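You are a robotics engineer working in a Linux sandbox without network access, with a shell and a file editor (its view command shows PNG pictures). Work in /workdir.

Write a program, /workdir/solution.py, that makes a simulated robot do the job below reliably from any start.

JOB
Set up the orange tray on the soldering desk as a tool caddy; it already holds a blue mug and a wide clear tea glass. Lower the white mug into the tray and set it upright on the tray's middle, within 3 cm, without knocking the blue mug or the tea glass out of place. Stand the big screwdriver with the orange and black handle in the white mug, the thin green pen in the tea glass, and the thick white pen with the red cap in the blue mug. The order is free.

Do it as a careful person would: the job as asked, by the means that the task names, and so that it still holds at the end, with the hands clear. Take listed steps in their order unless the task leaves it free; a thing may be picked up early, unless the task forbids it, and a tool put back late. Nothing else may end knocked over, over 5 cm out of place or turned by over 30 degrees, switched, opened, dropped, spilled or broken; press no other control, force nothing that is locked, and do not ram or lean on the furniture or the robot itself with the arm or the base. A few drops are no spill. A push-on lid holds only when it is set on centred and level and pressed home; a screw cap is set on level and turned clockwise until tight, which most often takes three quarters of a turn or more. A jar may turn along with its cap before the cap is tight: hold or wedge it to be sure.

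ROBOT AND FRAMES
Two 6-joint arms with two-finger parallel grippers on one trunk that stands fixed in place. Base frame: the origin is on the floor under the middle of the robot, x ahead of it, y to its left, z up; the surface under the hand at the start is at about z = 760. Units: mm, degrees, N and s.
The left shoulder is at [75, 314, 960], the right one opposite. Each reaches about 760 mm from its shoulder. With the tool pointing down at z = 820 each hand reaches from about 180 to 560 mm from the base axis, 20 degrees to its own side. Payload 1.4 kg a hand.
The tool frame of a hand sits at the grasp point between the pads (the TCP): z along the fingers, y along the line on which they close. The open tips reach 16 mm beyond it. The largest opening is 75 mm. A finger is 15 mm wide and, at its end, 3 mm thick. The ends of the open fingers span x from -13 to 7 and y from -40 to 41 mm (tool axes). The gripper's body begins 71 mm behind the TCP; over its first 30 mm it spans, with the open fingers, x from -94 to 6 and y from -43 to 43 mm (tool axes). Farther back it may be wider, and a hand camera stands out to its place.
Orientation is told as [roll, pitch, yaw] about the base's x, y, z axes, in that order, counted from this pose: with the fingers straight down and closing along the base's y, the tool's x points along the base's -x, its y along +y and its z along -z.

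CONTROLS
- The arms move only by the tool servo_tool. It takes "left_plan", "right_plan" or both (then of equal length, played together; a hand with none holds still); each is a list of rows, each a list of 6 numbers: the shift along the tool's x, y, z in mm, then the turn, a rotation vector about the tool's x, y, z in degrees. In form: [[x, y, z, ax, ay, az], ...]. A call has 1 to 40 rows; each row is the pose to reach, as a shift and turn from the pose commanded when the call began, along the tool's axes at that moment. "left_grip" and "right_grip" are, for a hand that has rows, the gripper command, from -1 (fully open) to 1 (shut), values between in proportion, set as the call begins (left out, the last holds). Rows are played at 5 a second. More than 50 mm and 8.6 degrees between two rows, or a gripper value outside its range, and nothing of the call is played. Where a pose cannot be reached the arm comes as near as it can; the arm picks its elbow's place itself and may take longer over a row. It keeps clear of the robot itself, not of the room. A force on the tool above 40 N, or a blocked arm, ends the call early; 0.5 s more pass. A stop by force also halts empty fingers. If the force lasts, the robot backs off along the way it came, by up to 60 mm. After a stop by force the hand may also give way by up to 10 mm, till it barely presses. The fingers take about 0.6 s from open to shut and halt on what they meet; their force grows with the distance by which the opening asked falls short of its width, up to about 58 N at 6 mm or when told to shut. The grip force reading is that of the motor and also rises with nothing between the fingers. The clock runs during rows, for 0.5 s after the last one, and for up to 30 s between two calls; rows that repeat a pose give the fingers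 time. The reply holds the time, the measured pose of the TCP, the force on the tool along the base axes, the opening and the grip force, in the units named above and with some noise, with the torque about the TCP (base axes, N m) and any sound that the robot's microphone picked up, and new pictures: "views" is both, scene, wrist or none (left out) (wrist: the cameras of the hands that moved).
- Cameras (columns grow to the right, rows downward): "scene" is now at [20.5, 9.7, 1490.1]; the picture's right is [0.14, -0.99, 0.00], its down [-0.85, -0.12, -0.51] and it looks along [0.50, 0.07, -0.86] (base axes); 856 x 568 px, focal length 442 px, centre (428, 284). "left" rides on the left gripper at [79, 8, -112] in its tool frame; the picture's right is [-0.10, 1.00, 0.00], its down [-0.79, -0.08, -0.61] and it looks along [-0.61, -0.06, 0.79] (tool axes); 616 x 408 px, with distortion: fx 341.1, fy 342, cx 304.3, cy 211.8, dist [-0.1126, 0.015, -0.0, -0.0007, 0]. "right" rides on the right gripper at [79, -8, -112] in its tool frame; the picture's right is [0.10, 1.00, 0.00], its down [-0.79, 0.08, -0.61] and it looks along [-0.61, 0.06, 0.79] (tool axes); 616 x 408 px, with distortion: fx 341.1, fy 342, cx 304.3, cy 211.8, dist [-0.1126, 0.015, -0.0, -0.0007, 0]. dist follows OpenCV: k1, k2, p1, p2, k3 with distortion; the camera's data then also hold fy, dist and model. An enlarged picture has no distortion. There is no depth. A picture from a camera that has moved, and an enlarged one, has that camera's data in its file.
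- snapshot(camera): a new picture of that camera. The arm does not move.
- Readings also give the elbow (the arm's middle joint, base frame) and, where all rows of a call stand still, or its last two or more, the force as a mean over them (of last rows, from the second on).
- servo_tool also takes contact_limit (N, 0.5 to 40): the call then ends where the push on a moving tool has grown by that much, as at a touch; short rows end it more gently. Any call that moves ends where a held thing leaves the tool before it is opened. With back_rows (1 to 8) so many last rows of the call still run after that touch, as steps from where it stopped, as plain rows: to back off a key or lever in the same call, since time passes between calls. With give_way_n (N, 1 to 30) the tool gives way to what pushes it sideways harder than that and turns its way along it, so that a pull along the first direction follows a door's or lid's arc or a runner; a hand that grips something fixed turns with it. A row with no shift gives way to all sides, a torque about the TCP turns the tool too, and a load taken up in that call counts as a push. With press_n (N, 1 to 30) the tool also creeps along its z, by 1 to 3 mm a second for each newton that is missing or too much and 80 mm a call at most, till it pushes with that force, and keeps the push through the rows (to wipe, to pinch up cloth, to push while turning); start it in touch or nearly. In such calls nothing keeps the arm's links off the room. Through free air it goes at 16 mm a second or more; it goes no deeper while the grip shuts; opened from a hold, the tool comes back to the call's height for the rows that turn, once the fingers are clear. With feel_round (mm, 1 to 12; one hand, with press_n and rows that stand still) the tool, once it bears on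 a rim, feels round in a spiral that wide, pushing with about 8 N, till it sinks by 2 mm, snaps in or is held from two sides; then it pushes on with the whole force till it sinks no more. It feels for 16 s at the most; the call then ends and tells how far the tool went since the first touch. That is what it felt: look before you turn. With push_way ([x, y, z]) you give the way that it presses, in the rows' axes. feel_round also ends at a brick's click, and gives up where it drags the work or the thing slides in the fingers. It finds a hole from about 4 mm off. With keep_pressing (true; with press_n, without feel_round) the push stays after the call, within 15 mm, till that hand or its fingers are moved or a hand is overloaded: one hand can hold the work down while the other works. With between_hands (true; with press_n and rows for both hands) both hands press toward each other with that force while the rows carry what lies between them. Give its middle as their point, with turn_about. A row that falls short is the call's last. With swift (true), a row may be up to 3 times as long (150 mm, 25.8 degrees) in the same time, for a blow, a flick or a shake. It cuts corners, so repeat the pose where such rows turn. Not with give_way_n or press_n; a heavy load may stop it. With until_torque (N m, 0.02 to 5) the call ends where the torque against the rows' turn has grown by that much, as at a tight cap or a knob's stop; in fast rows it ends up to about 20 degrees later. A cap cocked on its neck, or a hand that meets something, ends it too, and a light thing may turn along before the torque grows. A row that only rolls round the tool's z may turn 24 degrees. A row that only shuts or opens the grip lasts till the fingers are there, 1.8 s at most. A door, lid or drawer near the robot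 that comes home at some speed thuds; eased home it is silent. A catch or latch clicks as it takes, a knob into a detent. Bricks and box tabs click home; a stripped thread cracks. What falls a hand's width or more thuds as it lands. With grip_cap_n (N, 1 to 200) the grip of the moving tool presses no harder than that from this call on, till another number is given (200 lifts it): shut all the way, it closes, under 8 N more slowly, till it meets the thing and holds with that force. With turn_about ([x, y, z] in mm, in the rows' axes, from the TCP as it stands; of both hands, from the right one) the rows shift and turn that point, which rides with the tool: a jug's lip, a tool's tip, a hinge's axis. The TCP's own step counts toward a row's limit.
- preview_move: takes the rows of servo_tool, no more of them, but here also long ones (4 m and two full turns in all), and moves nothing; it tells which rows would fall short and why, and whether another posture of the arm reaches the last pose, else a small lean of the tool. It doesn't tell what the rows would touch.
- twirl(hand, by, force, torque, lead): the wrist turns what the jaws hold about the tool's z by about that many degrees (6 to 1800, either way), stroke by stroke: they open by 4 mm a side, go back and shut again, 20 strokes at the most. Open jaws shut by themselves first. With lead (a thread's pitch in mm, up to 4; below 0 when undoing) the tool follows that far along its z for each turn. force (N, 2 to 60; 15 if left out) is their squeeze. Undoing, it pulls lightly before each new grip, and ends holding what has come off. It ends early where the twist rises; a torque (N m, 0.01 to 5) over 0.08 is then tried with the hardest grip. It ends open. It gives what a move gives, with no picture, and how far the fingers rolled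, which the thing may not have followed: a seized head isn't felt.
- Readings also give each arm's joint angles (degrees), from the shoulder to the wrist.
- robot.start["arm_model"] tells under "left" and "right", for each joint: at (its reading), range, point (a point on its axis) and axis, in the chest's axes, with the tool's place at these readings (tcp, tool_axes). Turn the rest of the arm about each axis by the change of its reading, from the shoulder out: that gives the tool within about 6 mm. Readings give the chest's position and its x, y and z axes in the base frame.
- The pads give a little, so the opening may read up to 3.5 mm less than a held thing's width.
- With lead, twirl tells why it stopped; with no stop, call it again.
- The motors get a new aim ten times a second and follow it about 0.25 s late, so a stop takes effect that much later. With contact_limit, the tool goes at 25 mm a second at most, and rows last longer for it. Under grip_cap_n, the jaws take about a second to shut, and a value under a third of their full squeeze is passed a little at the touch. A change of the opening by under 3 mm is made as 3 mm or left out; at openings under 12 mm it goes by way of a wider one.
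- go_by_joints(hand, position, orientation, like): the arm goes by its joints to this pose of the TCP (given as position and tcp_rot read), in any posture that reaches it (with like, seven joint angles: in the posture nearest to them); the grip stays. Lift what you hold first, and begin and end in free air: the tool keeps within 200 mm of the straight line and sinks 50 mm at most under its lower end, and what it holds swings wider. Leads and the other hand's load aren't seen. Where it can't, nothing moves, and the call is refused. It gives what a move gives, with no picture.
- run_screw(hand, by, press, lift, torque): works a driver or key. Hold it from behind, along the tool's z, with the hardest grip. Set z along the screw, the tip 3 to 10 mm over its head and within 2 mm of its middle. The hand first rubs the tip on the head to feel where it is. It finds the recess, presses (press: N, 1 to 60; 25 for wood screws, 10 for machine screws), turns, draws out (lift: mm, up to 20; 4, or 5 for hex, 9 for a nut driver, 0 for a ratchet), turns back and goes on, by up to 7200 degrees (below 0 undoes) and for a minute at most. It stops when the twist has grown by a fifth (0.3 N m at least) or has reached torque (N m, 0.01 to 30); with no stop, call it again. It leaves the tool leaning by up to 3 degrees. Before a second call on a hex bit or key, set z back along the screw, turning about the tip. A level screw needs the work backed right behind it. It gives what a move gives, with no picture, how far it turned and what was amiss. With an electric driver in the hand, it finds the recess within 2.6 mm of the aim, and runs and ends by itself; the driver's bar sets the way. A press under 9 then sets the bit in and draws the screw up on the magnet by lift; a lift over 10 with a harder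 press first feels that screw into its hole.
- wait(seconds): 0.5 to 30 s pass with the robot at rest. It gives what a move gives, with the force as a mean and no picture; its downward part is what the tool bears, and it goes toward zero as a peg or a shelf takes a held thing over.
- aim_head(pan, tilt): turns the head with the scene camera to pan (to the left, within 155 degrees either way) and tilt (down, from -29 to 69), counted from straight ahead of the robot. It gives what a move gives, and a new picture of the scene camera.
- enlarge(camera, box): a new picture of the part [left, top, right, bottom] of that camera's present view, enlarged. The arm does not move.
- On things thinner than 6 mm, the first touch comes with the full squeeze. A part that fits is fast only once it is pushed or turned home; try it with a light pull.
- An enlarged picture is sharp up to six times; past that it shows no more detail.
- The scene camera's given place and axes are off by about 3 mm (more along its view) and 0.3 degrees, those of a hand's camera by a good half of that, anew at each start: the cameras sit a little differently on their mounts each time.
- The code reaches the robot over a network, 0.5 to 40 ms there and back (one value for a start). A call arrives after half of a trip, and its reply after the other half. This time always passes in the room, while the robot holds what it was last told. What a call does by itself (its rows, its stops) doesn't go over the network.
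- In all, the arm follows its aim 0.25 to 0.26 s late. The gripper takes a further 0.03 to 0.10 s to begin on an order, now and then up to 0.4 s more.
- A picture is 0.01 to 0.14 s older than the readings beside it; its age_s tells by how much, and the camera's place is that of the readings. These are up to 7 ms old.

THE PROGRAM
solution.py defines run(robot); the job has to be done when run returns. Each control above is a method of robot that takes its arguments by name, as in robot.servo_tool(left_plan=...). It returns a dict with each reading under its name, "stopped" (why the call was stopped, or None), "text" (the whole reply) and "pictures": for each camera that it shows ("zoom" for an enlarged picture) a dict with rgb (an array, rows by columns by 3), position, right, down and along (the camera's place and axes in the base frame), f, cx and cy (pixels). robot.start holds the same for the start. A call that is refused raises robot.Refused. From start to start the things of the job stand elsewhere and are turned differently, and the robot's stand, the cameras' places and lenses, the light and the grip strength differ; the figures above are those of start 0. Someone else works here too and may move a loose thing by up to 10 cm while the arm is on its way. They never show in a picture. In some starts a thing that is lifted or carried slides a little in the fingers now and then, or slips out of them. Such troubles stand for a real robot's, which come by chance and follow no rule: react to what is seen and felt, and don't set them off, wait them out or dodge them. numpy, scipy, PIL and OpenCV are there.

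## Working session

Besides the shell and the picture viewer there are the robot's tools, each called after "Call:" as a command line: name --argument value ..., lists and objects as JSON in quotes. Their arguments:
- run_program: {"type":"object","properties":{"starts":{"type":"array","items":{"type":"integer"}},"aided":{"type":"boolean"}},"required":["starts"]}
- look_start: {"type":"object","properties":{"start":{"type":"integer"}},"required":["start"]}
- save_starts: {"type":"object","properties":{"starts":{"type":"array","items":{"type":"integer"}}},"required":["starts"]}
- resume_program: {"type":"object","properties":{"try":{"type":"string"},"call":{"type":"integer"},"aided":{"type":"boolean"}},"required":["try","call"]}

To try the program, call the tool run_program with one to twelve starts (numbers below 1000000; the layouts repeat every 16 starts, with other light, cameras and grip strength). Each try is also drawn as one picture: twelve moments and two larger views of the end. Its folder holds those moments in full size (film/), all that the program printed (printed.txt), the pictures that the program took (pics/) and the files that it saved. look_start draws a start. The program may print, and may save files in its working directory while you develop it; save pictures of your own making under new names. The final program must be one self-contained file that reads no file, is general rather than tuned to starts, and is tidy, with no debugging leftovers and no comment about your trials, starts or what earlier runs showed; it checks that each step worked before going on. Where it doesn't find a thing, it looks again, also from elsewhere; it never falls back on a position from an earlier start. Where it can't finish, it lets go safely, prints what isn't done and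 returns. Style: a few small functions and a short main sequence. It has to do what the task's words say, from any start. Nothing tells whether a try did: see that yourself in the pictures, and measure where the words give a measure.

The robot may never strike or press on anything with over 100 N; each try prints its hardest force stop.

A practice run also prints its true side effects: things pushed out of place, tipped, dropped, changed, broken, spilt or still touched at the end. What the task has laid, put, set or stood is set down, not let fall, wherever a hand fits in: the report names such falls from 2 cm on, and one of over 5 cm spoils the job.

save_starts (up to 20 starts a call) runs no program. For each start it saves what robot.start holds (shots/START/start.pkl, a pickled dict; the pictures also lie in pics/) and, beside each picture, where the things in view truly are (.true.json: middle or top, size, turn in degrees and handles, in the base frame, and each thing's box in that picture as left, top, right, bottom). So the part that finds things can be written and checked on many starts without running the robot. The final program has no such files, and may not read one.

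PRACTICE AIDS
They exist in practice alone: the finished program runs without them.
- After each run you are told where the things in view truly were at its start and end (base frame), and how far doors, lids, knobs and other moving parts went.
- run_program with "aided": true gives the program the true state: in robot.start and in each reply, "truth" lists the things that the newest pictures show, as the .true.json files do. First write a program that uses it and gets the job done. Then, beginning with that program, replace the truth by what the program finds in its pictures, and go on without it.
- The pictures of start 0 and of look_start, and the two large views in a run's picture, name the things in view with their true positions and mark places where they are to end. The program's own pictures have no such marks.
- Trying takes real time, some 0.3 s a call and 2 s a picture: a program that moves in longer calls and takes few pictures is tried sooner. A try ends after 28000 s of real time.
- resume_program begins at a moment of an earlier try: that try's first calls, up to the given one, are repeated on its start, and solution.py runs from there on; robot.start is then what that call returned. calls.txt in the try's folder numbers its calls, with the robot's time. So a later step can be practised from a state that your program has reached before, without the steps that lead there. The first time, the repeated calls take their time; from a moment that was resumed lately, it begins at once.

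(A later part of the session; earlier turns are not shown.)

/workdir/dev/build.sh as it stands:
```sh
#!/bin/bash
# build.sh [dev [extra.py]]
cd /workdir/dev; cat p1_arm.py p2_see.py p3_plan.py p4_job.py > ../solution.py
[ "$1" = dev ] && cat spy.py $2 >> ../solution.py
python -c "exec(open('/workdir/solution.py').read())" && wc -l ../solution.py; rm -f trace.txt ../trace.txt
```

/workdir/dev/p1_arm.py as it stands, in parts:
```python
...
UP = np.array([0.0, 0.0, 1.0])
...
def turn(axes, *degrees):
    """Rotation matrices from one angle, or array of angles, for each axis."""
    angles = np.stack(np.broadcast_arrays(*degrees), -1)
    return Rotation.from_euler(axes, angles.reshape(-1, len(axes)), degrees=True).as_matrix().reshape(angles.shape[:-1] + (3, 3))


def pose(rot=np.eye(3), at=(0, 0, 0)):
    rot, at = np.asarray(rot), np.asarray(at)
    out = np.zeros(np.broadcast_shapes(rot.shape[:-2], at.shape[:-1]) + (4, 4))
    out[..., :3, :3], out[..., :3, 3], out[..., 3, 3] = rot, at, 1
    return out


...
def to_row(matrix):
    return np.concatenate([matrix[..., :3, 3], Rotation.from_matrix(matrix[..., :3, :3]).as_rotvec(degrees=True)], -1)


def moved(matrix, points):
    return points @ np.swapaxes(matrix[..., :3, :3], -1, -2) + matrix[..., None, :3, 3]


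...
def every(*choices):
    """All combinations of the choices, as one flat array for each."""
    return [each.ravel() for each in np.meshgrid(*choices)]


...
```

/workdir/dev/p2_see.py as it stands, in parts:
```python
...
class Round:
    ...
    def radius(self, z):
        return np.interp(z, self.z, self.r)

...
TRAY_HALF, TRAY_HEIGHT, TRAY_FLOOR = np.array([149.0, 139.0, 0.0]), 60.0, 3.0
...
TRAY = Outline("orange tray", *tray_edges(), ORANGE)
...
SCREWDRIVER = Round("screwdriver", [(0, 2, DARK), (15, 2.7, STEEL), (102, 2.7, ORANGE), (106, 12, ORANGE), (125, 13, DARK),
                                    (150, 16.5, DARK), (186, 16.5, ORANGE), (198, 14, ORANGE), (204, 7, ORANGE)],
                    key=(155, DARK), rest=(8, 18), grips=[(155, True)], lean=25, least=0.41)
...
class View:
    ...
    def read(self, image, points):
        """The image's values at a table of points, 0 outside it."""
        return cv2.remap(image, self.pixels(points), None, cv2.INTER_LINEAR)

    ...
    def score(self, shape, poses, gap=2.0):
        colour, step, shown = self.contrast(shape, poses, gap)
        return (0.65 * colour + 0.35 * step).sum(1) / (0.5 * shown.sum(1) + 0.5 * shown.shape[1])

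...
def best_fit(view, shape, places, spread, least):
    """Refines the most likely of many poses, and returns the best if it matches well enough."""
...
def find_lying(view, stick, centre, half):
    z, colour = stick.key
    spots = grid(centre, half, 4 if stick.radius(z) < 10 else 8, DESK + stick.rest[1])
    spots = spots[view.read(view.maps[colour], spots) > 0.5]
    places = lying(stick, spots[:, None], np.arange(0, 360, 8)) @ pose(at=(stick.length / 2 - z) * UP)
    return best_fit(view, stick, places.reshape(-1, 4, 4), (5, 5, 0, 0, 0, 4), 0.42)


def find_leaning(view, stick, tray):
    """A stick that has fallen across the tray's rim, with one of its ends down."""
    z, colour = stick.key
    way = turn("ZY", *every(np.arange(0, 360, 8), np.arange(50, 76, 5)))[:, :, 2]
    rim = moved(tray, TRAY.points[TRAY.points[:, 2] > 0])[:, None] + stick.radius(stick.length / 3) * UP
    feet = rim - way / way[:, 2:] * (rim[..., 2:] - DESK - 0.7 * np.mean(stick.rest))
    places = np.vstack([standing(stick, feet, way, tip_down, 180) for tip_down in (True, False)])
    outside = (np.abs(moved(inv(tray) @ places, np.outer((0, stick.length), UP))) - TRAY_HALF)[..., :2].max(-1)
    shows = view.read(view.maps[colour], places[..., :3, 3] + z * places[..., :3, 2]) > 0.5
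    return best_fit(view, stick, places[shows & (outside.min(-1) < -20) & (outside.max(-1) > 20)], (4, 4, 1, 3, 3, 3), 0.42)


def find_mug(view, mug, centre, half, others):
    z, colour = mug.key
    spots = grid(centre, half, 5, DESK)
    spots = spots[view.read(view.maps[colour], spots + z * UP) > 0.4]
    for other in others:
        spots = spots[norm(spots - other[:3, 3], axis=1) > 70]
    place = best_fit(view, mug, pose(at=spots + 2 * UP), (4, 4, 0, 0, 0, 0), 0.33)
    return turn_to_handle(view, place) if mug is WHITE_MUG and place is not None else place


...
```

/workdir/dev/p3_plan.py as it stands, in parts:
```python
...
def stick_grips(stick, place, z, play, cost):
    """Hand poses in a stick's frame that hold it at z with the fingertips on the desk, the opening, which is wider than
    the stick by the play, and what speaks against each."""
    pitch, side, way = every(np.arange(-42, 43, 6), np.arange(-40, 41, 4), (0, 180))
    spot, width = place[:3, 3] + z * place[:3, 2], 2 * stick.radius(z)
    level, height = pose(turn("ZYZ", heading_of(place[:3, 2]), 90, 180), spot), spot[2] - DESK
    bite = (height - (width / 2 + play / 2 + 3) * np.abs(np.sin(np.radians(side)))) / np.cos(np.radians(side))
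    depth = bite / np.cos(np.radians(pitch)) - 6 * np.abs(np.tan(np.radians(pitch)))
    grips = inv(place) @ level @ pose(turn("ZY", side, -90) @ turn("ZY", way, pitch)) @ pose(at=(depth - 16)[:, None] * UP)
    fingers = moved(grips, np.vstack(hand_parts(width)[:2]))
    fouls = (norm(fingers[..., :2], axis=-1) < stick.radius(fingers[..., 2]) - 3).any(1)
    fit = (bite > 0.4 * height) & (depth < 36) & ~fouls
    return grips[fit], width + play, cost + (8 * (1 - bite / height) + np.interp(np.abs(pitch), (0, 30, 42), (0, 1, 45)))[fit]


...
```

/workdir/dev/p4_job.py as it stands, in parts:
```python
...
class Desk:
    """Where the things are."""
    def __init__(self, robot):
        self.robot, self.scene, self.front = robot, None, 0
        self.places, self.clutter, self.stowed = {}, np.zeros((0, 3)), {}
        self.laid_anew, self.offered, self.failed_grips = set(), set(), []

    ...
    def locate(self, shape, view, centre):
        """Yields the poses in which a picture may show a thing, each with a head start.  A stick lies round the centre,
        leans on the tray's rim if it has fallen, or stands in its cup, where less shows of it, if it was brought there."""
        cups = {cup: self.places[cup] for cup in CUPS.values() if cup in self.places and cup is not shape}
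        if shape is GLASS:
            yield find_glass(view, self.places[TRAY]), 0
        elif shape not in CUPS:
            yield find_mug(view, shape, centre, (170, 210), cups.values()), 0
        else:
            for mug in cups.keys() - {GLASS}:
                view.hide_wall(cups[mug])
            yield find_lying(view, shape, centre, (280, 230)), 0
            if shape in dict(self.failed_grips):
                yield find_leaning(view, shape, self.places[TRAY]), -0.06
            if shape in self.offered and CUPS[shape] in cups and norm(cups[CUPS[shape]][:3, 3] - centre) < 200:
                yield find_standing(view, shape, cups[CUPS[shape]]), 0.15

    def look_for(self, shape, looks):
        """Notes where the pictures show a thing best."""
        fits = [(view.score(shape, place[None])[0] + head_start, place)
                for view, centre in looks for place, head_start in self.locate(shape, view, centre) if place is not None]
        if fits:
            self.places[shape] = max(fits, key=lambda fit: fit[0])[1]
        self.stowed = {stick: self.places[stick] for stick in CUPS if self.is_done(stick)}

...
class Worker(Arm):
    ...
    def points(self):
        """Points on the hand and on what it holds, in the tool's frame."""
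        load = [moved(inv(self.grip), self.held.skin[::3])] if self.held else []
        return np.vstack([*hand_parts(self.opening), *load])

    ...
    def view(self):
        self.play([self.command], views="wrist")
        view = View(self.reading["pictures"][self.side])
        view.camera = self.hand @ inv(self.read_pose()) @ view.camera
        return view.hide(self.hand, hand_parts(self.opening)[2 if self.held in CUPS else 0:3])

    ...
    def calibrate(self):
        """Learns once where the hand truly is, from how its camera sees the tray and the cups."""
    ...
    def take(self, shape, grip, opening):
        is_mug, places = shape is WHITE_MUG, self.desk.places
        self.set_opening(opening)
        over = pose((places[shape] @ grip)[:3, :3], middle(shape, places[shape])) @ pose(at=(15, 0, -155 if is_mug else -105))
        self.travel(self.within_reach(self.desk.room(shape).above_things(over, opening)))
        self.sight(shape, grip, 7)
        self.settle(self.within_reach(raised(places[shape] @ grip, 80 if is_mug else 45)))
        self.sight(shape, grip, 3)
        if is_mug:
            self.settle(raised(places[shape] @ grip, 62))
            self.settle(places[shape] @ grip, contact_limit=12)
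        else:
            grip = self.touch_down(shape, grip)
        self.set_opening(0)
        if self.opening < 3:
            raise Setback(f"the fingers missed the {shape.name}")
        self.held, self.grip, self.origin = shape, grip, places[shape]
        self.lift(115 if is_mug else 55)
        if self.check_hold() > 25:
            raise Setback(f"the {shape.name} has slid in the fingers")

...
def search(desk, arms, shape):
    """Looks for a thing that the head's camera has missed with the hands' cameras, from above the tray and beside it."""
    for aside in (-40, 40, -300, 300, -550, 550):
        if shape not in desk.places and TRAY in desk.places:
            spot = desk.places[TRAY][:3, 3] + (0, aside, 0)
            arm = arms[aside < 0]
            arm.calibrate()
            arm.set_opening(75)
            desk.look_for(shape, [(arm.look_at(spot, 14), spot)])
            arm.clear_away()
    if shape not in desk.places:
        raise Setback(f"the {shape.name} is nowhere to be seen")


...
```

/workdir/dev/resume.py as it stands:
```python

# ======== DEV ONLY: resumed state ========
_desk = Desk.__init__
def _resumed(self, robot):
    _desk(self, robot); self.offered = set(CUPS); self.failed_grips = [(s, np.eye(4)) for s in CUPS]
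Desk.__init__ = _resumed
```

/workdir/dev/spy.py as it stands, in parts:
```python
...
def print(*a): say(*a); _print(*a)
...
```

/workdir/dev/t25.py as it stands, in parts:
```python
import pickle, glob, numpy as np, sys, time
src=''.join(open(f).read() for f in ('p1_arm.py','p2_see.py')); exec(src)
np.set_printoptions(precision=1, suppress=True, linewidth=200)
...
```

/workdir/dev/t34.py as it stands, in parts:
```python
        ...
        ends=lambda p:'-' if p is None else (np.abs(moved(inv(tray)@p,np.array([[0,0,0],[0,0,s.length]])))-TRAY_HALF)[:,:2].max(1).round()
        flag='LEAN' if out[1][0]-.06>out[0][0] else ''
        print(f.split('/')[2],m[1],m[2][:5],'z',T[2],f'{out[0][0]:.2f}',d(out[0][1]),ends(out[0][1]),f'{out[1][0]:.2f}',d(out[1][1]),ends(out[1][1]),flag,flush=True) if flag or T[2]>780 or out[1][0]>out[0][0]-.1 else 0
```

View /workdir/runs/029_start48/film.png

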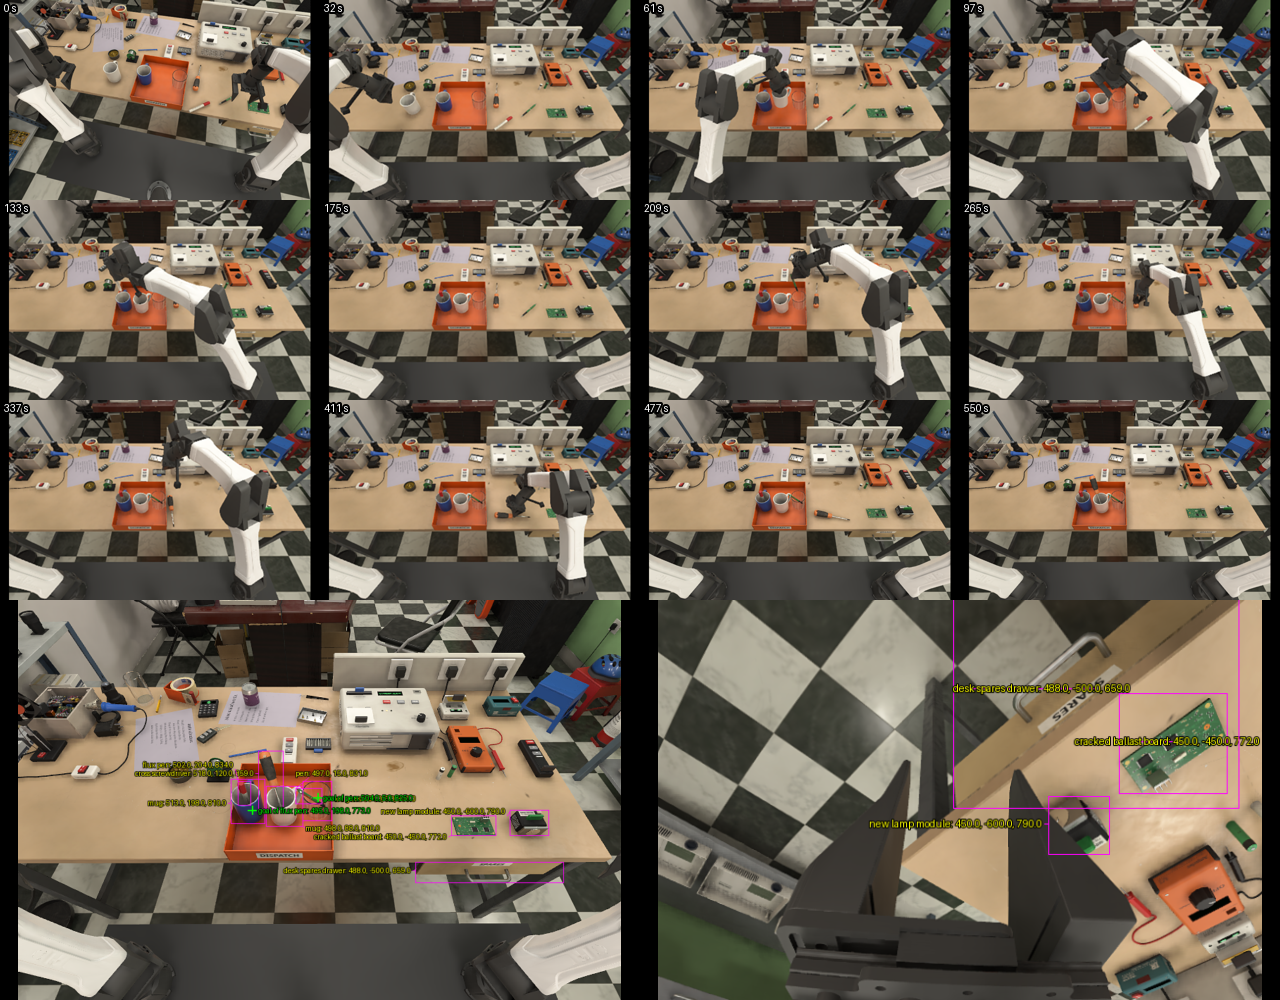

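Call:
resume_program --try "026_start11" --call 211 --aided true

```text
start 11: the program ran to its end; ended at 975 s after 187 calls; force stops 0; side effects: none; picture: runs/030_start11/film.png
truly, at the start (base frame, mm): mug middle [499.0, 359.0, 807.0], turned 0.0 degrees; dispatch tray top [595.0, 51.0, 763.0], turned -90.0 degrees; pen middle [559.0, -181.0, 765.0], turned -108.0 degrees; tea glass middle [604.0, -48.0, 809.0], turned -90.0 degrees; cross screwdriver middle [655.0, -230.0, 775.0], turned -68.0 degrees; flux pen middle [470.0, -290.0, 767.0], turned 96.0 degrees; mug middle [613.0, 148.0, 810.0], turned 0.0 degrees; cracked ballast board middle [550.0, -500.0, 772.0], turned -90.0 degrees; rechargeable cell middle [730.0, -440.0, 785.0], turned -90.0 degrees; desk spares drawer middle [588.0, -550.0, 659.0], slid to 0.0 (shut 0.0, open 312.0); new lamp module middle [550.0, -650.0, 790.0], turned -90.0 degrees; dispatch tray middle [595.0, 51.0, 790.0], turned -90.0 degrees
truly, at the end (base frame, mm): mug middle [600.0, 38.0, 810.0], turned -37.0 degrees; dispatch tray top [595.0, 51.0, 763.0], turned -90.0 degrees; pen middle [606.0, -36.0, 832.0], turned -92.0 degrees; tea glass middle [604.0, -47.0, 809.0], turned -91.0 degrees; cross screwdriver middle [571.0, -180.0, 798.0], turned -96.0 degrees; flux pen middle [605.0, 154.0, 834.0], turned -162.0 degrees; mug middle [613.0, 148.0, 810.0], turned 0.0 degrees; new lamp module middle [550.0, -650.0, 790.0], turned -90.0 degrees; cracked ballast board middle [550.0, -500.0, 772.0], turned -90.0 degrees
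truly, parts that move: desk spares drawer slides from 0 (shut) to 312 (open) mm: 0 at the start, 0 to 0 on the way, 0 at the end; air conditioner remote battery lid turns from 0 (shut) to 105 (open) degrees: -0 at the start, -0 to -0 on the way, -0 at the end; solder spool reel turns from 0 (shut) to 360 (open) degrees: 0 at the start, 0 to 0 on the way, 0 at the end; air conditioner remote down button slides from 0 (shut) to 3 (open) mm: -0 at the start, -0 to -0 on the way, -0 at the end; air conditioner remote up button slides from 0 (shut) to 3 (open) mm: -0 at the start, -0 to -0 on the way, -0 at the end; shutter key fob stop button slides from 0 (shut) to 3 (open) mm: -0 at the start, -0 to -0 on the way, -0 at the end; air conditioner remote power button slides from 0 (shut) to 3 (open) mm: -0 at the start, -0 to -0 on the way, -0 at the end; white projector lens shutter slides from 0 (shut) to 66 (open) mm: 0 at the start, 0 to 0 on the way, 0 at the end
Setback: the fingers missed the screwdriver
Setback: stopped in row 8 (right hand): the held thing left the tool; the commanded pose is now the measured one
Setback: the screwdriver is no longer where it was
Setback: the screwdriver is no longer where it was
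Setback: the screwdriver is no longer where it was
Setback: the screwdriver is no longer where it was
Setback: the screwdriver is no longer where it was
Setback: the screwdriver is no longer where it was
Not in place: screwdriver
```

```bash
cd /workdir; cut -c1-220 runs/030_start11/trace.txt
```

```text
[6 t478] survey  front 435 tra [589,51,775] 0 m0.46|gla [597,-47,809] 0 m0.86|bmug [593,149,810] 0 m0.82|wmug [584,48,810] -36 m0.84|wpen [524,-218,768] 100 m0.79|gpen [557,-349,765] 64 m0.78|scr [679,-107,814] 70 m0.76
[8 t495] calibrate right [ 2.4 -1.2  1.6] [ 4.5  3.7 -4.2] err [-2.7 -3.6 -6.1] ['0.42', '0.55', '0.47']
[8 t495] TAKE white pen right open 40 joints [-8. 56. 73. 47. 21. 69.] grip [13. -2. 13.] [-94.  13.  31.]
[11 t506] sight white pen  shift [ 4.7  4.7 -4.2] turn -0.5 m0.80 dz -2.0
[13 t508] sight white pen  shift [ 4.7  5.  -4.2] turn 0.1 m0.71 dz -1.8
[16 t516] lower -> -3 off [0.3 0.1] rot [-1.1 -0.1  0.4] z 836 [800, 783, 783] F [2.1, 3.9, 5.5]
[17 t517] sight white pen  shift [ 3.7  5.2 -0.8] turn -0.1 m0.69 dz -1.6
[18 t519] shut -> 13.7
[21 t522] hold white pen 3 in hand [-1.5  0.8 -0.3 -0.5 -0.2  0.3] shift [ 3.3  5.3 -1.8] 0.48/0.6 0.80/0.8 w 13.7 err [4. 0. 3.]
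[24 t531] hold white pen 5 in hand [ 0.2  0.6 -0.3 -0.2  2.1 -0.3] shift [ 1.2  0.1 -7.8] -0.15/0.6 0.80/0.6 w 13.8 err [ 5. -1. -0.]
[29 t546] lower -> 1 off [2.8 1.9] rot [-0.1 -3.1 -1.4] z 1022 [970, 918, 900, 899] F [1.9, 1.8, 3.2, 5.1]
[29 t546] LET GO joints [ 37.  59.  71. -24.  12.   0.] [594. 139. 882.] tilt 75
[38 t563] survey  front 435 tra [589,51,775] 0 m0.46|gla [597,-47,809] 0 m0.86|bmug [593,149,810] 0 m0.69|wmug [584,48,810] -36 m0.84|wpen [612,157,827] -163 m0.33|gpen [557,-349,765] 64 m0.78|scr [679,-107,814] 69 m0.77
[38 t563] TAKE green pen right open 35 joints [  6.  68.  45.  61.  -8. -60.] grip [ 14.  -2. 117.] [-98.  14. -10.]
[41 t580] sight green pen  shift [ 7.7  6.3 -4.2] turn -0.1 m0.72 dz -6.4
[43 t582] sight green pen  shift [ 5.7  4.3 -4.2] turn -0.4 m0.77 dz -3.1
[46 t590] lower -> -2 off [0.4 0.5] rot [ 0.7  0.1 -1. ] z 828 [796, 780, 780] F [2.0, 3.8, 5.9]
[47 t591] sight green pen  shift [ 5.9  3.6 -1.9] turn 0.2 m0.66 dz -0.4
[48 t593] shut -> 8.8
[51 t596] hold green pen 3 in hand [-0.7  2.2  0.1 -1.4  0.4 -0.2] shift [ 7.6  6.7 -2.7] 0.72/0.7 0.62/0.5 w 8.8 err [ 1. -5.  2.]
[54 t603] hold green pen 2 in hand [-0.7  0.9 -0.6 -0.6  0.6 -0.6] shift [ 4.7 -0.1 -5.4] 0.67/0.7 0.51/0.8 w 8.8 err [ 3. -3.  2.]
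[59 t618] lower -> 3 off [0.7 0.6] rot [-0.3 -2.1 -1.8] z 1018 [971, 922, 900, 899] F [1.7, 0.9, 3.2, 4.9]
[59 t618] LET GO joints [ 13.  50.  79.  -5.  57. -33.] [599. -44. 887.] tilt 72
[67 t632] survey  front 435 tra [589,51,775] 0 m0.46|wpen [596,153,819] -164 m0.41|gla [597,-47,809] 0 m0.70|bmug [593,149,810] 0 m0.70|wmug [584,48,810] -36 m0.84|gpen [605,-34,830] 94 m0.59|scr [679,-107,814] 69 m0.77
[67 t632] TAKE screwdriver right open 49 joints [ 12.  61.  77.  -5.   3. 113.] grip [-15.  10. 111.] [-83.  56.   5.]
[70 t652] sight screwdriver  shift [ 2.2  2.5 -4.2] turn -1.0 m0.65 dz 3.3
[73 t657] sight screwdriver  shift [ 4.7  9.9 -4.2] turn 1.0 m0.10 dz -0.9
[76 t664] lower -> -3 off [3.7 0.5] rot [-1.6 -0.2  1. ] z 849 [815, 800, 800] F [2.4, 4.9, 5.0]
[77 t665] sight screwdriver  shift [ 4.   9.3 -1.6] turn -0.9 m0.20 dz -11.6
[78 t668] shut -> 0.0
[78 t668] Setback: the fingers missed the screwdriver
[84 t682] survey  front 435 tra [589,51,775] 0 m0.46|wpen [596,152,819] -162 m0.42|gpen [604,-35,830] 94 m0.63|gla [598,-47,809] 0 m0.74|bmug [593,149,810] 0 m0.69|wmug [584,48,810] -36 m0.85|scr [736,-130,772] 33 m0.54
[84 t682] TAKE screwdriver right open 30 joints [ 13.  69.  45.  31.   1. -24.] grip [13. -3. 43.] [-87.  18.  46.]
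[87 t699] sight screwdriver  shift [ 1.1  1.3 -4.2] turn -0.0 m0.54 dz -2.9
[89 t702] sight screwdriver  shift [ 3.   5.5 -4.2] turn -0.4 m0.54 dz -0.1
[92 t709] lower -> -3 off [-0.6 -0.3] rot [-0.   0.7 -0.7] z 831 [806, 787, 786] F [0.9, 4.5, 4.9]
[93 t710] sight screwdriver  shift [ 0.4  2.8 -1.6] turn -0.4 m0.50 dz 1.4
[94 t712] shut -> 4.8
[97 t716] hold screwdriver 10 in hand [ 1.6  1.2 -0.3 -1.3 -2.9 -1.1] shift [-1.1  2.4 -2.7] 0.23/1.0 0.81/0.6 w 4.8 err [ 5. -3.  3.]
[100 t720] hold screwdriver 3 in hand [ 0.2  0.9 -0.3 -0.3 -0.9  0.4] shift [ 6.2  2.  -2.1] 0.20/1.0 0.93/0.8 w 4.8 err [ 5. -3.  5.]
[105 t730] lower -> -5 off [2.3 0.2] rot [ 0.5 -0.5 -0.3] z 833 [802, 786, 784] F [1.2, 2.9, 5.2]
[105 t730] LET GO joints [ -1.  39. 103.  20.  24. -79.] [ 514. -279.  778.] tilt 30
[113 t746] survey  front 435 tra [589,52,775] 0 m0.46|wpen [596,152,819] -162 m0.43|gpen [603,-35,831] 95 m0.62|gla [598,-47,809] 0 m0.75|bmug [593,149,810] 0 m0.67|wmug [584,48,810] -36 m0.83|scr [528,-191,772] 81 m0.70
[113 t746] TAKE screwdriver right open 58 joints [ 18.  46.  86.  30.   6. -65.] grip [ 10.  -2. 153.] [-97.  20.  16.]
[116 t766] sight screwdriver  shift [ 7.2  3.1 -4.2] turn -0.2 m0.67 dz -0.6
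[118 t769] sight screwdriver  shift [ 6.2  1.6 -4.2] turn -0.4 m0.75 dz 2.1
[121 t777] lower -> -3 off [1.  0.9] rot [ 0.4 -0.9 -1.1] z 834 [803, 786, 787] F [2.1, 4.8, 6.2]
[122 t777] sight screwdriver  shift [ 5.7 -0.2 -1.1] turn 0.5 m0.64 dz 3.7
[123 t780] shut -> 33.4
[126 t783] hold screwdriver 5 in hand [ 0.6  1.8 -0.4 -1.   1.7 -1.5] shift [ 5.1  1.2 -3.3] 0.42/0.8 0.89/0.5 w 33.4 err [ 4. -2.  6.]
[127 t786] STOPPED stopped in row 8 (right hand): the held thing left the tool; the commanded pose is now the measured one
[127 t786] Setback: stopped in row 8 (right hand): the held thing left the tool; the commanded pose is now the measured one
[133 t795] survey  front 435 tra [589,52,775] 0 m0.46|wpen [596,153,819] -162 m0.43|gpen [603,-33,831] 94 m0.61|gla [598,-45,809] 0 m0.75|bmug [593,149,810] 0 m0.67|wmug [584,48,810] -36 m0.84|scr [595,-161,772] 66 m0.80
[133 t795] TAKE screwdriver right open 58 joints [ 12.  66.  49.  43.  25. -51.] grip [  4.   0. 153.] [-89.  -0.  46.]
[136 t813] sight screwdriver FAILED shift [ 4.5  3.7 -4.2] turn 0.0 m0.07 dz 12.2
[136 t813] Setback: the screwdriver is no longer where it was
[142 t824] survey  front 435 tra [589,52,775] 0 m0.46|wpen [596,152,819] -162 m0.43|gpen [603,-33,831] 95 m0.60|gla [598,-45,809] 0 m0.75|bmug [593,149,810] 0 m0.67|wmug [584,48,810] -36 m0.84|scr [595,-161,772] 66 m0.80
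[142 t824] TAKE screwdriver right open 58 joints [ 12.  66.  49.  43.  25. -51.] grip [  4.   0. 153.] [-89.  -0.  46.]
[145 t841] sight screwdriver FAILED shift [ 4.5  3.7 -4.2] turn -0.0 m0.08 dz 12.6
[145 t841] Setback: the screwdriver is no longer where it was
[151 t852] survey  front 435 tra [589,52,775] 0 m0.46|wpen [596,153,819] -162 m0.43|gpen [603,-33,831] 94 m0.61|gla [598,-45,809] 0 m0.75|bmug [593,149,810] 0 m0.67|wmug [584,48,810] -36 m0.83|scr [595,-161,772] 66 m0.80
[151 t852] TAKE screwdriver right open 58 joints [ 12.  66.  49.  43.  25. -51.] grip [  4.  -0. 153.] [-89.   0.  46.]
[154 t869] sight screwdriver FAILED shift [ 4.5  3.7 -4.2] turn -0.0 m0.06 dz 10.3
[154 t869] Setback: the screwdriver is no longer where it was
[160 t880] survey  front 435 tra [589,52,775] 0 m0.46|wpen [596,152,819] -162 m0.43|gpen [603,-34,831] 95 m0.62|gla [598,-45,809] 0 m0.75|bmug [593,149,810] 0 m0.67|wmug [584,48,810] -36 m0.83|scr [595,-161,772] 66 m0.80
[160 t880] TAKE screwdriver right open 49 joints [  8.  59.  64.  38.  26. -55.] grip [  6.   0. 107.] [-89.  -0.  46.]
[163 t902] sight screwdriver FAILED shift [ 4.5  3.7 -4.2] turn -0.0 m0.08 dz 12.4
[163 t902] Setback: the screwdriver is no longer where it was
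[169 t914] survey  front 435 tra [589,52,775] 0 m0.46|wpen [596,153,819] -162 m0.43|gpen [603,-33,831] 95 m0.62|gla [598,-45,809] 0 m0.75|bmug [593,149,810] 0 m0.67|wmug [584,48,810] -36 m0.83|scr [595,-161,772] 66 m0.80
[169 t914] TAKE screwdriver right open 49 joints [  8.  59.  64.  38.  26. -55.] grip [  6.   0. 107.] [-89.  -0.  46.]
[172 t934] sight screwdriver FAILED shift [ 4.5  3.7 -4.2] turn 0.0 m0.07 dz 11.7
[172 t934] Setback: the screwdriver is no longer where it was
[178 t945] survey  front 435 tra [589,52,775] 0 m0.46|wpen [596,152,819] -162 m0.43|gpen [603,-34,831] 95 m0.62|gla [598,-45,809] 0 m0.75|bmug [593,149,810] 0 m0.67|wmug [584,48,810] -36 m0.83|scr [595,-161,772] 66 m0.80
[178 t945] TAKE screwdriver right open 58 joints [ 12.  66.  49.  43.  25. -51.] grip [  4.   0. 153.] [-89.  -0.  46.]
[181 t963] sight screwdriver FAILED shift [ 4.5  3.7 -4.2] turn 0.0 m0.07 dz 12.3
[181 t963] Setback: the screwdriver is no longer where it was
[187 t974] survey  front 435 tra [589,52,775] 0 m0.46|wpen [596,152,819] -162 m0.43|gpen [603,-33,831] 94 m0.61|gla [598,-45,809] 0 m0.75|bmug [593,149,810] 0 m0.67|wmug [584,48,810] -36 m0.83|scr [595,-161,772] 66 m0.80
[187 t974] Not in place: screwdriver
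[187 t974] cpu 144 MB 295
```

```bash
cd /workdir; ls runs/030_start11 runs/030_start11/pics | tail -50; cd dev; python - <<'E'
import cv2,glob,numpy as np
fs=[f'../runs/030_start11/pics/{n}' for n in sorted(__import__('os').listdir('../runs/030_start11/pics')) if n.endswith('png')]
print([f.split('/')[-1] for f in fs])
E
```

```text
404_right.json
404_right.png
407_scene.json
407_scene.png
408_zoom.json
408_zoom.png
409_zoom.json
409_zoom.png
410_zoom.json
410_zoom.png
413_right.json
413_right.png
416_scene.json
416_scene.png
417_zoom.json
417_zoom.png
418_zoom.json
418_zoom.png
419_zoom.json
419_zoom.png
422_right.json
422_right.png
425_scene.json
425_scene.png
426_zoom.json
426_zoom.png
427_zoom.json
427_zoom.png
428_zoom.json
428_zoom.png
431_right.json
431_right.png
434_scene.json
434_scene.png
435_zoom.json
435_zoom.png
436_zoom.json
436_zoom.png
437_zoom.json
437_zoom.png
440_right.json
440_right.png
443_scene.json
443_scene.png
444_zoom.json
444_zoom.png
445_zoom.json
445_zoom.png
446_zoom.json
446_zoom.png
['251_zoom.png', '254_scene.png', '255_zoom.png', '256_zoom.png', '257_zoom.png', '259_right.png', '263_right.png', '265_right.png', '269_right.png', '272_right.png', '273_zoom.png', '275_right.png', '276_zoom.png', '289_scene.png', '290_zoom.png', '291_zoom.png', '292_zoom.png', '295_right.png', '297_right.png', '301_right.png', '305_right.png', '306_zoom.png', '308_right.png', '309_zoom.png', '320_scene.png', '321_zoom.png', '322_zoom.png', '323_zoom.png', '326_right.png', '329_right.png', '333_right.png', '338_scene.png', '339_zoom.png', '340_zoom.png', '341_zoom.png', '344_right.png', '346_right.png', '350_right.png', '353_right.png', '354_zoom.png', '357_right.png', '358_zoom.png', '368_scene.png', '369_zoom.png', '370_zoom.png', '371_zoom.png', '374_right.png',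 '376_right.png', '380_right.png', '383_right.png', '384_zoom.png', '389_scene.png', '390_zoom.png', '391_zoom.png', '392_zoom.png', '395_right.png', '398_scene.png', '399_zoom.png', '400_zoom.png', '401_zoom.png', '404_right.png', '407_scene.png', '408_zoom.png', '409_zoom.png', '410_zoom.png', '413_right.png', '416_scene.png', '417_zoom.png', '418_zoom.png', '419_zoom.png', '422_right.png', '425_scene.png', '426_zoom.png', '427_zoom.png', '428_zoom.png', '431_right.png', '434_scene.png', '435_zoom.png', '436_zoom.png', '437_zoom.png', '440_right.png', '443_scene.png', '444_zoom.png', '445_zoom.png', '446_zoom.png']
```

```bash
cd /workdir; python - <<'E'
import cv2,numpy as np
n=['322_zoom','326_right','329_right','333_right','391_zoom','395_right']
ims=[cv2.resize(cv2.imread(f'runs/030_start11/pics/{x}.png'),(616,408),interpolation=cv2.INTER_AREA) for x in n]
cv2.imwrite('pics/a.png',np.vstack([np.hstack(ims[:3]),np.hstack(ims[3:])]))
E
```

```text
(no output)
```

View /workdir/pics/a.png

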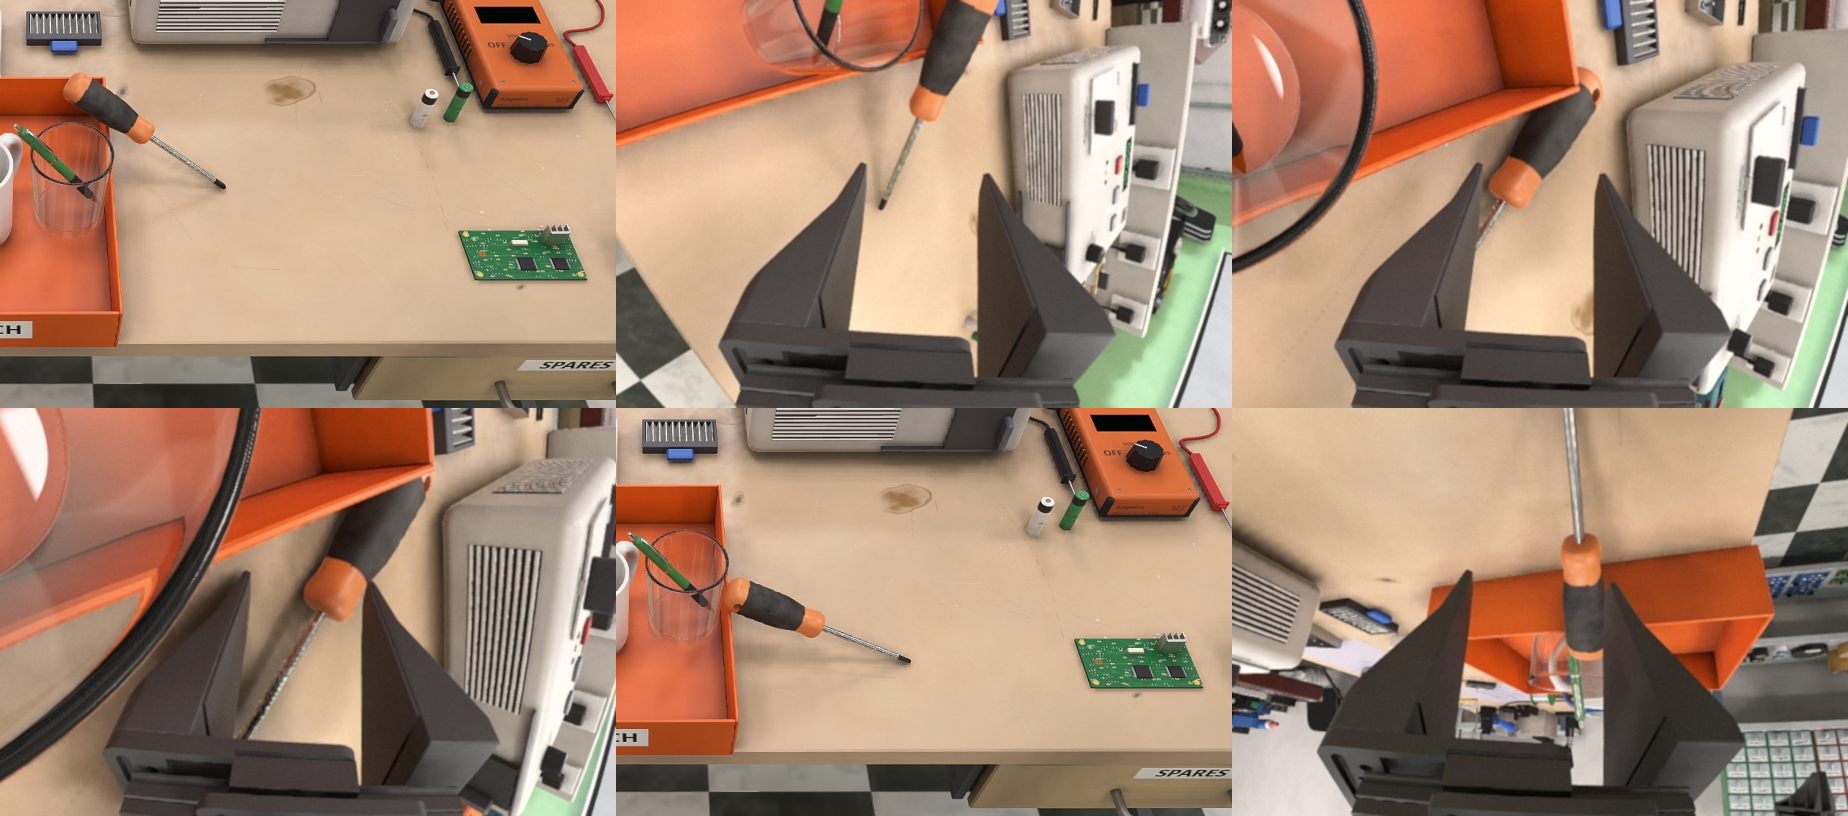

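```bash
cd /workdir/dev; export OPENBLAS_NUM_THREADS=1; python - <<'E'
def sub(f,a,b):
    s=open(f).read(); assert s.count(a)==1,(f,a,s.count(a)); open(f,'w').write(s.replace(a,b))
sub('p2_see.py','(outside.min(-1) < -20) & (outside.max(-1) > 20)','(outside.min(-1) < 0) & (outside.max(-1) > 20)')
sub('p2_see.py','''fallen across the tray's rim''','''fallen on the tray's rim''')
sub('p2_see.py','np.arange(50, 76, 5)))[:, :, 2]\n    rim = moved(tray','np.arange(50, 76, 3)))[:, :, 2]\n    rim = moved(tray')
sub('p3_plan.py','fit = (bite > 0.4 * height) & (depth < 36) & ~fouls','fit = (bite > 0.4 * height) & (height < 28) & ~fouls')
sub('p4_job.py','self.laid_anew, self.offered, self.failed_grips = set(), set(), []','self.laid_anew, self.offered, self.failed_grips, self.doubted = set(), set(), [], []')
sub('p4_job.py','self.places[TRAY]), -0.06','self.places[TRAY]), -0.1')
sub('p4_job.py','''        """Notes where the pictures show a thing best."""
        fits = [(view.score(shape, place[None])[0] + head_start, place)
''','''        """Notes where the pictures show a thing best.  A pose at which the fingers did not get hold of it counts less."""
        doubt = lambda place: 0.15 * sum(norm(to_row(inv(each) @ place)) < 10 for each in self.doubted)
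        fits = [(view.score(shape, place[None])[0] + head_start - doubt(place), place)
''')
sub('p4_job.py','''        self.held, self.grip, self.origin = shape, grip, places[shape]
''','''        self.held, self.grip, self.origin = shape, grip, places[shape]
        self.desk.doubted.pop()
''')
sub('p4_job.py','''    arm.calibrate()
    _, grip, opening''','''    arm.calibrate()
    desk.doubted.append(desk.places[shape])
    _, grip, opening''')
E
sed -n 340,348p ../runs/030_start11/calls.txt
cat > t35.py <<'E'
import sys
exec(open('t25.py').read().split("if __name__")[0])
C={c['n']:c for c in pickle.load(open('../runs/030_start11/log.pkl','rb'))[1] if c['kind']=='survey'}
for n in (6,133,142):
    c=C[n]; tray=c['places']['orange tray']; s=SCREWDRIVER
    for k,v in enumerate(unpack(v) for v in c['views'][1:3]):
        t=time.time()
        for p in (find_lying(v,s,tray[:3,3]+(0,-340*k,0),(280,230)),find_leaning(v,s,tray)):
            print(n,k,None if p is None else (f'{v.score(s,p[None])[0]:.2f}',moved(p,np.outer((0,102,204),UP)).round().tolist()),round(time.time()-t,1))
E
python t35.py; (python t34.py 025 > o1.txt 2>&1 &) ; timeout 500 python t34.py 026; sleep 20; cat o1.txt
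```

```text
340 793.9 s servo_tool
341 794.9 s aim_head
342 795.5 s enlarge
343 795.6 s enlarge
344 795.7 s enlarge
345 805.8 s servo_tool
346 812.4 s servo_tool
347 813.1 s servo_tool
348 816.7 s servo_tool
6 0 ('0.70', [[627.0, -215.0, 765.0], [695.0, -140.0, 770.0], [764.0, -64.0, 775.0]]) 1.2
6 0 ('0.81', [[637.0, -215.0, 756.0], [667.0, -130.0, 804.0], [697.0, -46.0, 852.0]]) 1.2
6 1 ('0.72', [[628.0, -215.0, 765.0], [696.0, -139.0, 770.0], [764.0, -63.0, 775.0]]) 1.1
6 1 ('0.83', [[636.0, -216.0, 757.0], [667.0, -131.0, 804.0], [697.0, -46.0, 851.0]]) 1.1
133 0 ('0.75', [[540.0, -280.0, 765.0], [582.0, -187.0, 770.0], [625.0, -95.0, 775.0]]) 1.2
133 0 ('0.80', [[538.0, -274.0, 770.0], [562.0, -179.0, 797.0], [587.0, -84.0, 825.0]]) 1.2
133 1 ('0.76', [[540.0, -280.0, 765.0], [583.0, -187.0, 770.0], [625.0, -95.0, 775.0]]) 1.2
133 1 ('0.83', [[548.0, -271.0, 761.0], [565.0, -176.0, 796.0], [582.0, -82.0, 830.0]]) 1.2
142 0 ('0.75', [[540.0, -280.0, 765.0], [582.0, -187.0, 770.0], [625.0, -95.0, 775.0]]) 1.1
142 0 ('0.80', [[538.0, -274.0, 769.0], [562.0, -179.0, 797.0], [587.0, -84.0, 825.0]]) 1.1
142 1 ('0.76', [[540.0, -280.0, 765.0], [583.0, -187.0, 770.0], [625.0, -95.0, 775.0]]) 1.2
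142 1 ('0.83', [[548.0, -271.0, 761.0], [565.0, -176.0, 796.0], [582.0, -82.0, 830.0]]) 1.2
026_start11 93 white z 769.0 0.83 [-4, 1, -2] [26. 92.] 0.84 [-12, 3, 14] [26. 89.] 
026_start11 211 screw z 815.0 0.72 [30, -6, -45] [127.  26.] 0.82 [1, 3, -11] [128. -41.] LEAN
026_start13 82 white z 769.0 0.00 - - 0.00 - - 
026_start14 210 screw z 816.0 0.59 [41, -4, -46] [ 36. 117.] 0.82 [-1, 1, 2] [-58. 104.] LEAN
026_start14 389 screw z 775.0 0.73 [5, 3, -5] [26. 29.] 0.73 [-11, 9, 18] [19. 25.] 
026_start4 249 screw z 775.0 0.80 [2, -9, -5] [15. 72.] 0.81 [-16, -4, 17] [ 9. 67.] 
026_start9 159 green z 769.0 0.77 [5, -6, -4] [-6. -8.] 0.77 [-30, 2, 35] [ 12. -23.] 
025_start13 155 green z 766.0 0.75 [15, -2, -1] [ 7. 30.] 0.67 [-25, 7, 43] [-1. 21.] 
025_start3 202 screw z 768.0 0.80 [4, -2, 2] [  9. 159.] 0.82 [-11, 3, 21] [  6. 154.] 
025_start4 131 green z 765.0 0.82 [1, -7, 0] [148.  13.] 0.78 [-20, 2, 33] [140.   4.] 
025_start4 193 screw z 773.0 0.75 [5, -5, -3] [  6. 106.] 0.72 [-14, 0, 18] [ 0. 86.] 
025_start7 81 white z 767.0 0.91 [1, -3, 0] [139.  11.] 0.86 [-20, 15, 31] [106.   7.] 
025_start7 217 screw z 771.0 0.80 [4, -1, -1] [ 18. 131.] 0.87 [-9, 2, 17] [ 14. 127.] LEAN
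025_start8 149 green z 764.0 0.89 [4, -2, 1] [131.   2.] 0.85 [-15, 4, 33] [126.  -3.] 
025_start8 190 screw z 813.0 0.65 [36, 0, -43] [-73.  93.] 0.78 [5, 0, -2] [-82.  40.] LEAN
025_start9 232 screw z 773.0 0.81 [7, -5, -3] [ 11. 125.] 0.81 [-6, -1, 14] [  8. 122.] 
```

```bash
cd /workdir/dev; export OPENBLAS_NUM_THREADS=1; python - <<'E'
s=open('p2_see.py').read()
old=s[s.index('def find_leaning'):s.index('def find_mug')]
new='''def find_leaning(view, stick, tray):
    """A stick that has fallen on the tray's rim, with one of its ends down."""
    z, colour = stick.key
    heading, span, way = every(np.arange(0, 360, 8), np.arange(85, stick.length - 10, 12), (1, -1))
    low = stick.length / 2 - way * (stick.length / 2 - 6)  # the places on its axis that rest on the desk and on the rim
    high = low + way * span
    slope = np.degrees(np.arcsin((TRAY_HEIGHT + stick.radius(high) - stick.radius(low)) / (high - low)))
    rim = moved(tray, TRAY.points[TRAY.points[:, 2] > 0])[:, None] + np.outer(stick.radius(high), UP)
    places = pose(turn("ZYZ", heading, 90 - slope, 180), rim) @ pose(at=np.outer(-high, UP))
    shows = view.read(view.maps[colour], places[..., :3, 3] + z * places[..., :3, 2]) > 0.5
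    return best_fit(view, stick, places[shows], (4, 4, 1, 2, 2, 3), 0.42)


'''
open('p2_see.py','w').write(s.replace(old,new))
E
sed -i 's/self.places\[TRAY\]), -0.1$/self.places[TRAY]), -0.08/' p4_job.py; sed -i 's/out\[1\]\[0\]-.06>/out[1][0]-.08>/; s/out\[0\]\[0\]-.1 else/out[0][0]+.0 else/' t34.py
python t35.py; (python t34.py 025 > o1.txt 2>&1 &) ; timeout 500 python t34.py 026; sleep 20; cat o1.txt
```

```text
6 0 ('0.70', [[627.0, -215.0, 765.0], [695.0, -140.0, 770.0], [764.0, -64.0, 775.0]]) 0.8
6 0 ('0.80', [[634.0, -214.0, 761.0], [660.0, -129.0, 811.0], [687.0, -44.0, 862.0]]) 0.8
6 1 ('0.72', [[628.0, -215.0, 765.0], [696.0, -139.0, 770.0], [764.0, -63.0, 775.0]]) 0.8
6 1 ('0.82', [[634.0, -213.0, 761.0], [660.0, -129.0, 812.0], [687.0, -44.0, 862.0]]) 0.8
133 0 ('0.75', [[540.0, -280.0, 765.0], [582.0, -187.0, 770.0], [625.0, -95.0, 775.0]]) 0.7
133 0 ('0.80', [[538.0, -273.0, 770.0], [561.0, -178.0, 800.0], [583.0, -83.0, 830.0]]) 0.7
133 1 ('0.76', [[540.0, -280.0, 765.0], [583.0, -187.0, 770.0], [625.0, -95.0, 775.0]]) 0.8
133 1 ('0.83', [[547.0, -270.0, 763.0], [563.0, -176.0, 798.0], [580.0, -82.0, 833.0]]) 0.8
142 0 ('0.75', [[540.0, -280.0, 765.0], [582.0, -187.0, 770.0], [625.0, -95.0, 775.0]]) 0.8
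142 0 ('0.80', [[538.0, -273.0, 769.0], [561.0, -178.0, 800.0], [583.0, -83.0, 830.0]]) 0.8
142 1 ('0.76', [[540.0, -280.0, 765.0], [583.0, -187.0, 770.0], [625.0, -95.0, 775.0]]) 0.8
142 1 ('0.83', [[547.0, -270.0, 763.0], [563.0, -176.0, 798.0], [580.0, -82.0, 833.0]]) 0.8
026_start11 211 screw z 815.0 0.72 [30, -6, -45] [127.  26.] 0.82 [-6, 4, -4] [126. -43.] LEAN
026_start14 210 screw z 816.0 0.59 [41, -4, -46] [ 36. 117.] 0.83 [2, 0, -2] [-54. 106.] LEAN
026_start9 159 green z 769.0 0.77 [5, -6, -4] [-6. -8.] 0.77 [-26, 1, 26] [  8. -23.] 
025_start3 202 screw z 768.0 0.80 [4, -2, 2] [  9. 159.] 0.82 [-13, 3, 23] [  6. 153.] 
025_start7 217 screw z 771.0 0.80 [4, -1, -1] [ 18. 131.] 0.86 [-12, 3, 20] [ 14. 126.] 
025_start8 190 screw z 813.0 0.65 [36, 0, -43] [-73.  93.] 0.79 [1, 0, 3] [-86.  40.] LEAN
```

```bash
cd /workdir/dev; export OPENBLAS_NUM_THREADS=1; cat >> resume.py <<'E'
_due = Desk.is_due
Desk.is_due = lambda d, s: s is SCREWDRIVER and _due(d, s)
E
./build.sh dev resume.py
```

```text
1105 ../solution.py
```

Call:
resume_program --try "030_start11" --call 344 --aided true

```text
start 11: the program ran to its end; ended at 904 s after 42 calls; force stops 0; side effects: out tray was pushed out of place; picture: runs/031_start11/film.png
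truly, at the start (base frame, mm): mug middle [499.0, 359.0, 807.0], turned 0.0 degrees; dispatch tray top [595.0, 51.0, 763.0], turned -90.0 degrees; pen middle [559.0, -181.0, 765.0], turned -108.0 degrees; tea glass middle [604.0, -48.0, 809.0], turned -90.0 degrees; cross screwdriver middle [655.0, -230.0, 775.0], turned -68.0 degrees; flux pen middle [470.0, -290.0, 767.0], turned 96.0 degrees; mug middle [613.0, 148.0, 810.0], turned 0.0 degrees; cracked ballast board middle [550.0, -500.0, 772.0], turned -90.0 degrees; rechargeable cell middle [730.0, -440.0, 785.0], turned -90.0 degrees; desk spares drawer middle [588.0, -550.0, 659.0], slid to 0.0 (shut 0.0, open 312.0); new lamp module middle [550.0, -650.0, 790.0], turned -90.0 degrees; dispatch tray middle [595.0, 51.0, 790.0], turned -90.0 degrees
truly, at the end (base frame, mm): mug middle [548.0, 14.0, 810.0], turned -54.0 degrees; pen middle [528.0, -57.0, 832.0], turned -107.0 degrees; tea glass middle [526.0, -68.0, 809.0], turned -108.0 degrees; cross screwdriver middle [554.0, 25.0, 860.0], turned 161.0 degrees; flux pen middle [588.0, 125.0, 834.0], turned -179.0 degrees; mug middle [594.0, 116.0, 810.0], turned -18.0 degrees; new lamp module middle [550.0, -650.0, 790.0], turned -90.0 degrees; cracked ballast board middle [550.0, -500.0, 772.0], turned -90.0 degrees
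truly, parts that move: desk spares drawer slides from 0 (shut) to 312 (open) mm: 0 at the start, 0 to 0 on the way, 0 at the end; air conditioner remote battery lid turns from 0 (shut) to 105 (open) degrees: -0 at the start, -0 to -0 on the way, -0 at the end; white projector lens shutter slides from 0 (shut) to 66 (open) mm: 0 at the start, 0 to 0 on the way, 0 at the end; white projector lamp cover turns from 0 (shut) to 105 (open) degrees: -0 at the start, -0 to -0 on the way, -0 at the end; white projector focus dial turns from 0 (shut) to 120 (open) degrees: 0 at the start, 0 to 0 on the way, 0 at the end; solder spool reel turns from 0 (shut) to 360 (open) degrees: 0 at the start, 0 to 0 on the way, 0 at the end; air conditioner remote down button slides from 0 (shut) to 3 (open) mm: -0 at the start, -0 to -0 on the way, -0 at the end; air conditioner remote up button slides from 0 (shut) to 3 (open) mm: -0 at the start, -0 to -0 on the way, -0 at the end
Setback: the arm fell short
Setback: the arm fell short
Setback: the arm fell short
Not in place: nothing
```

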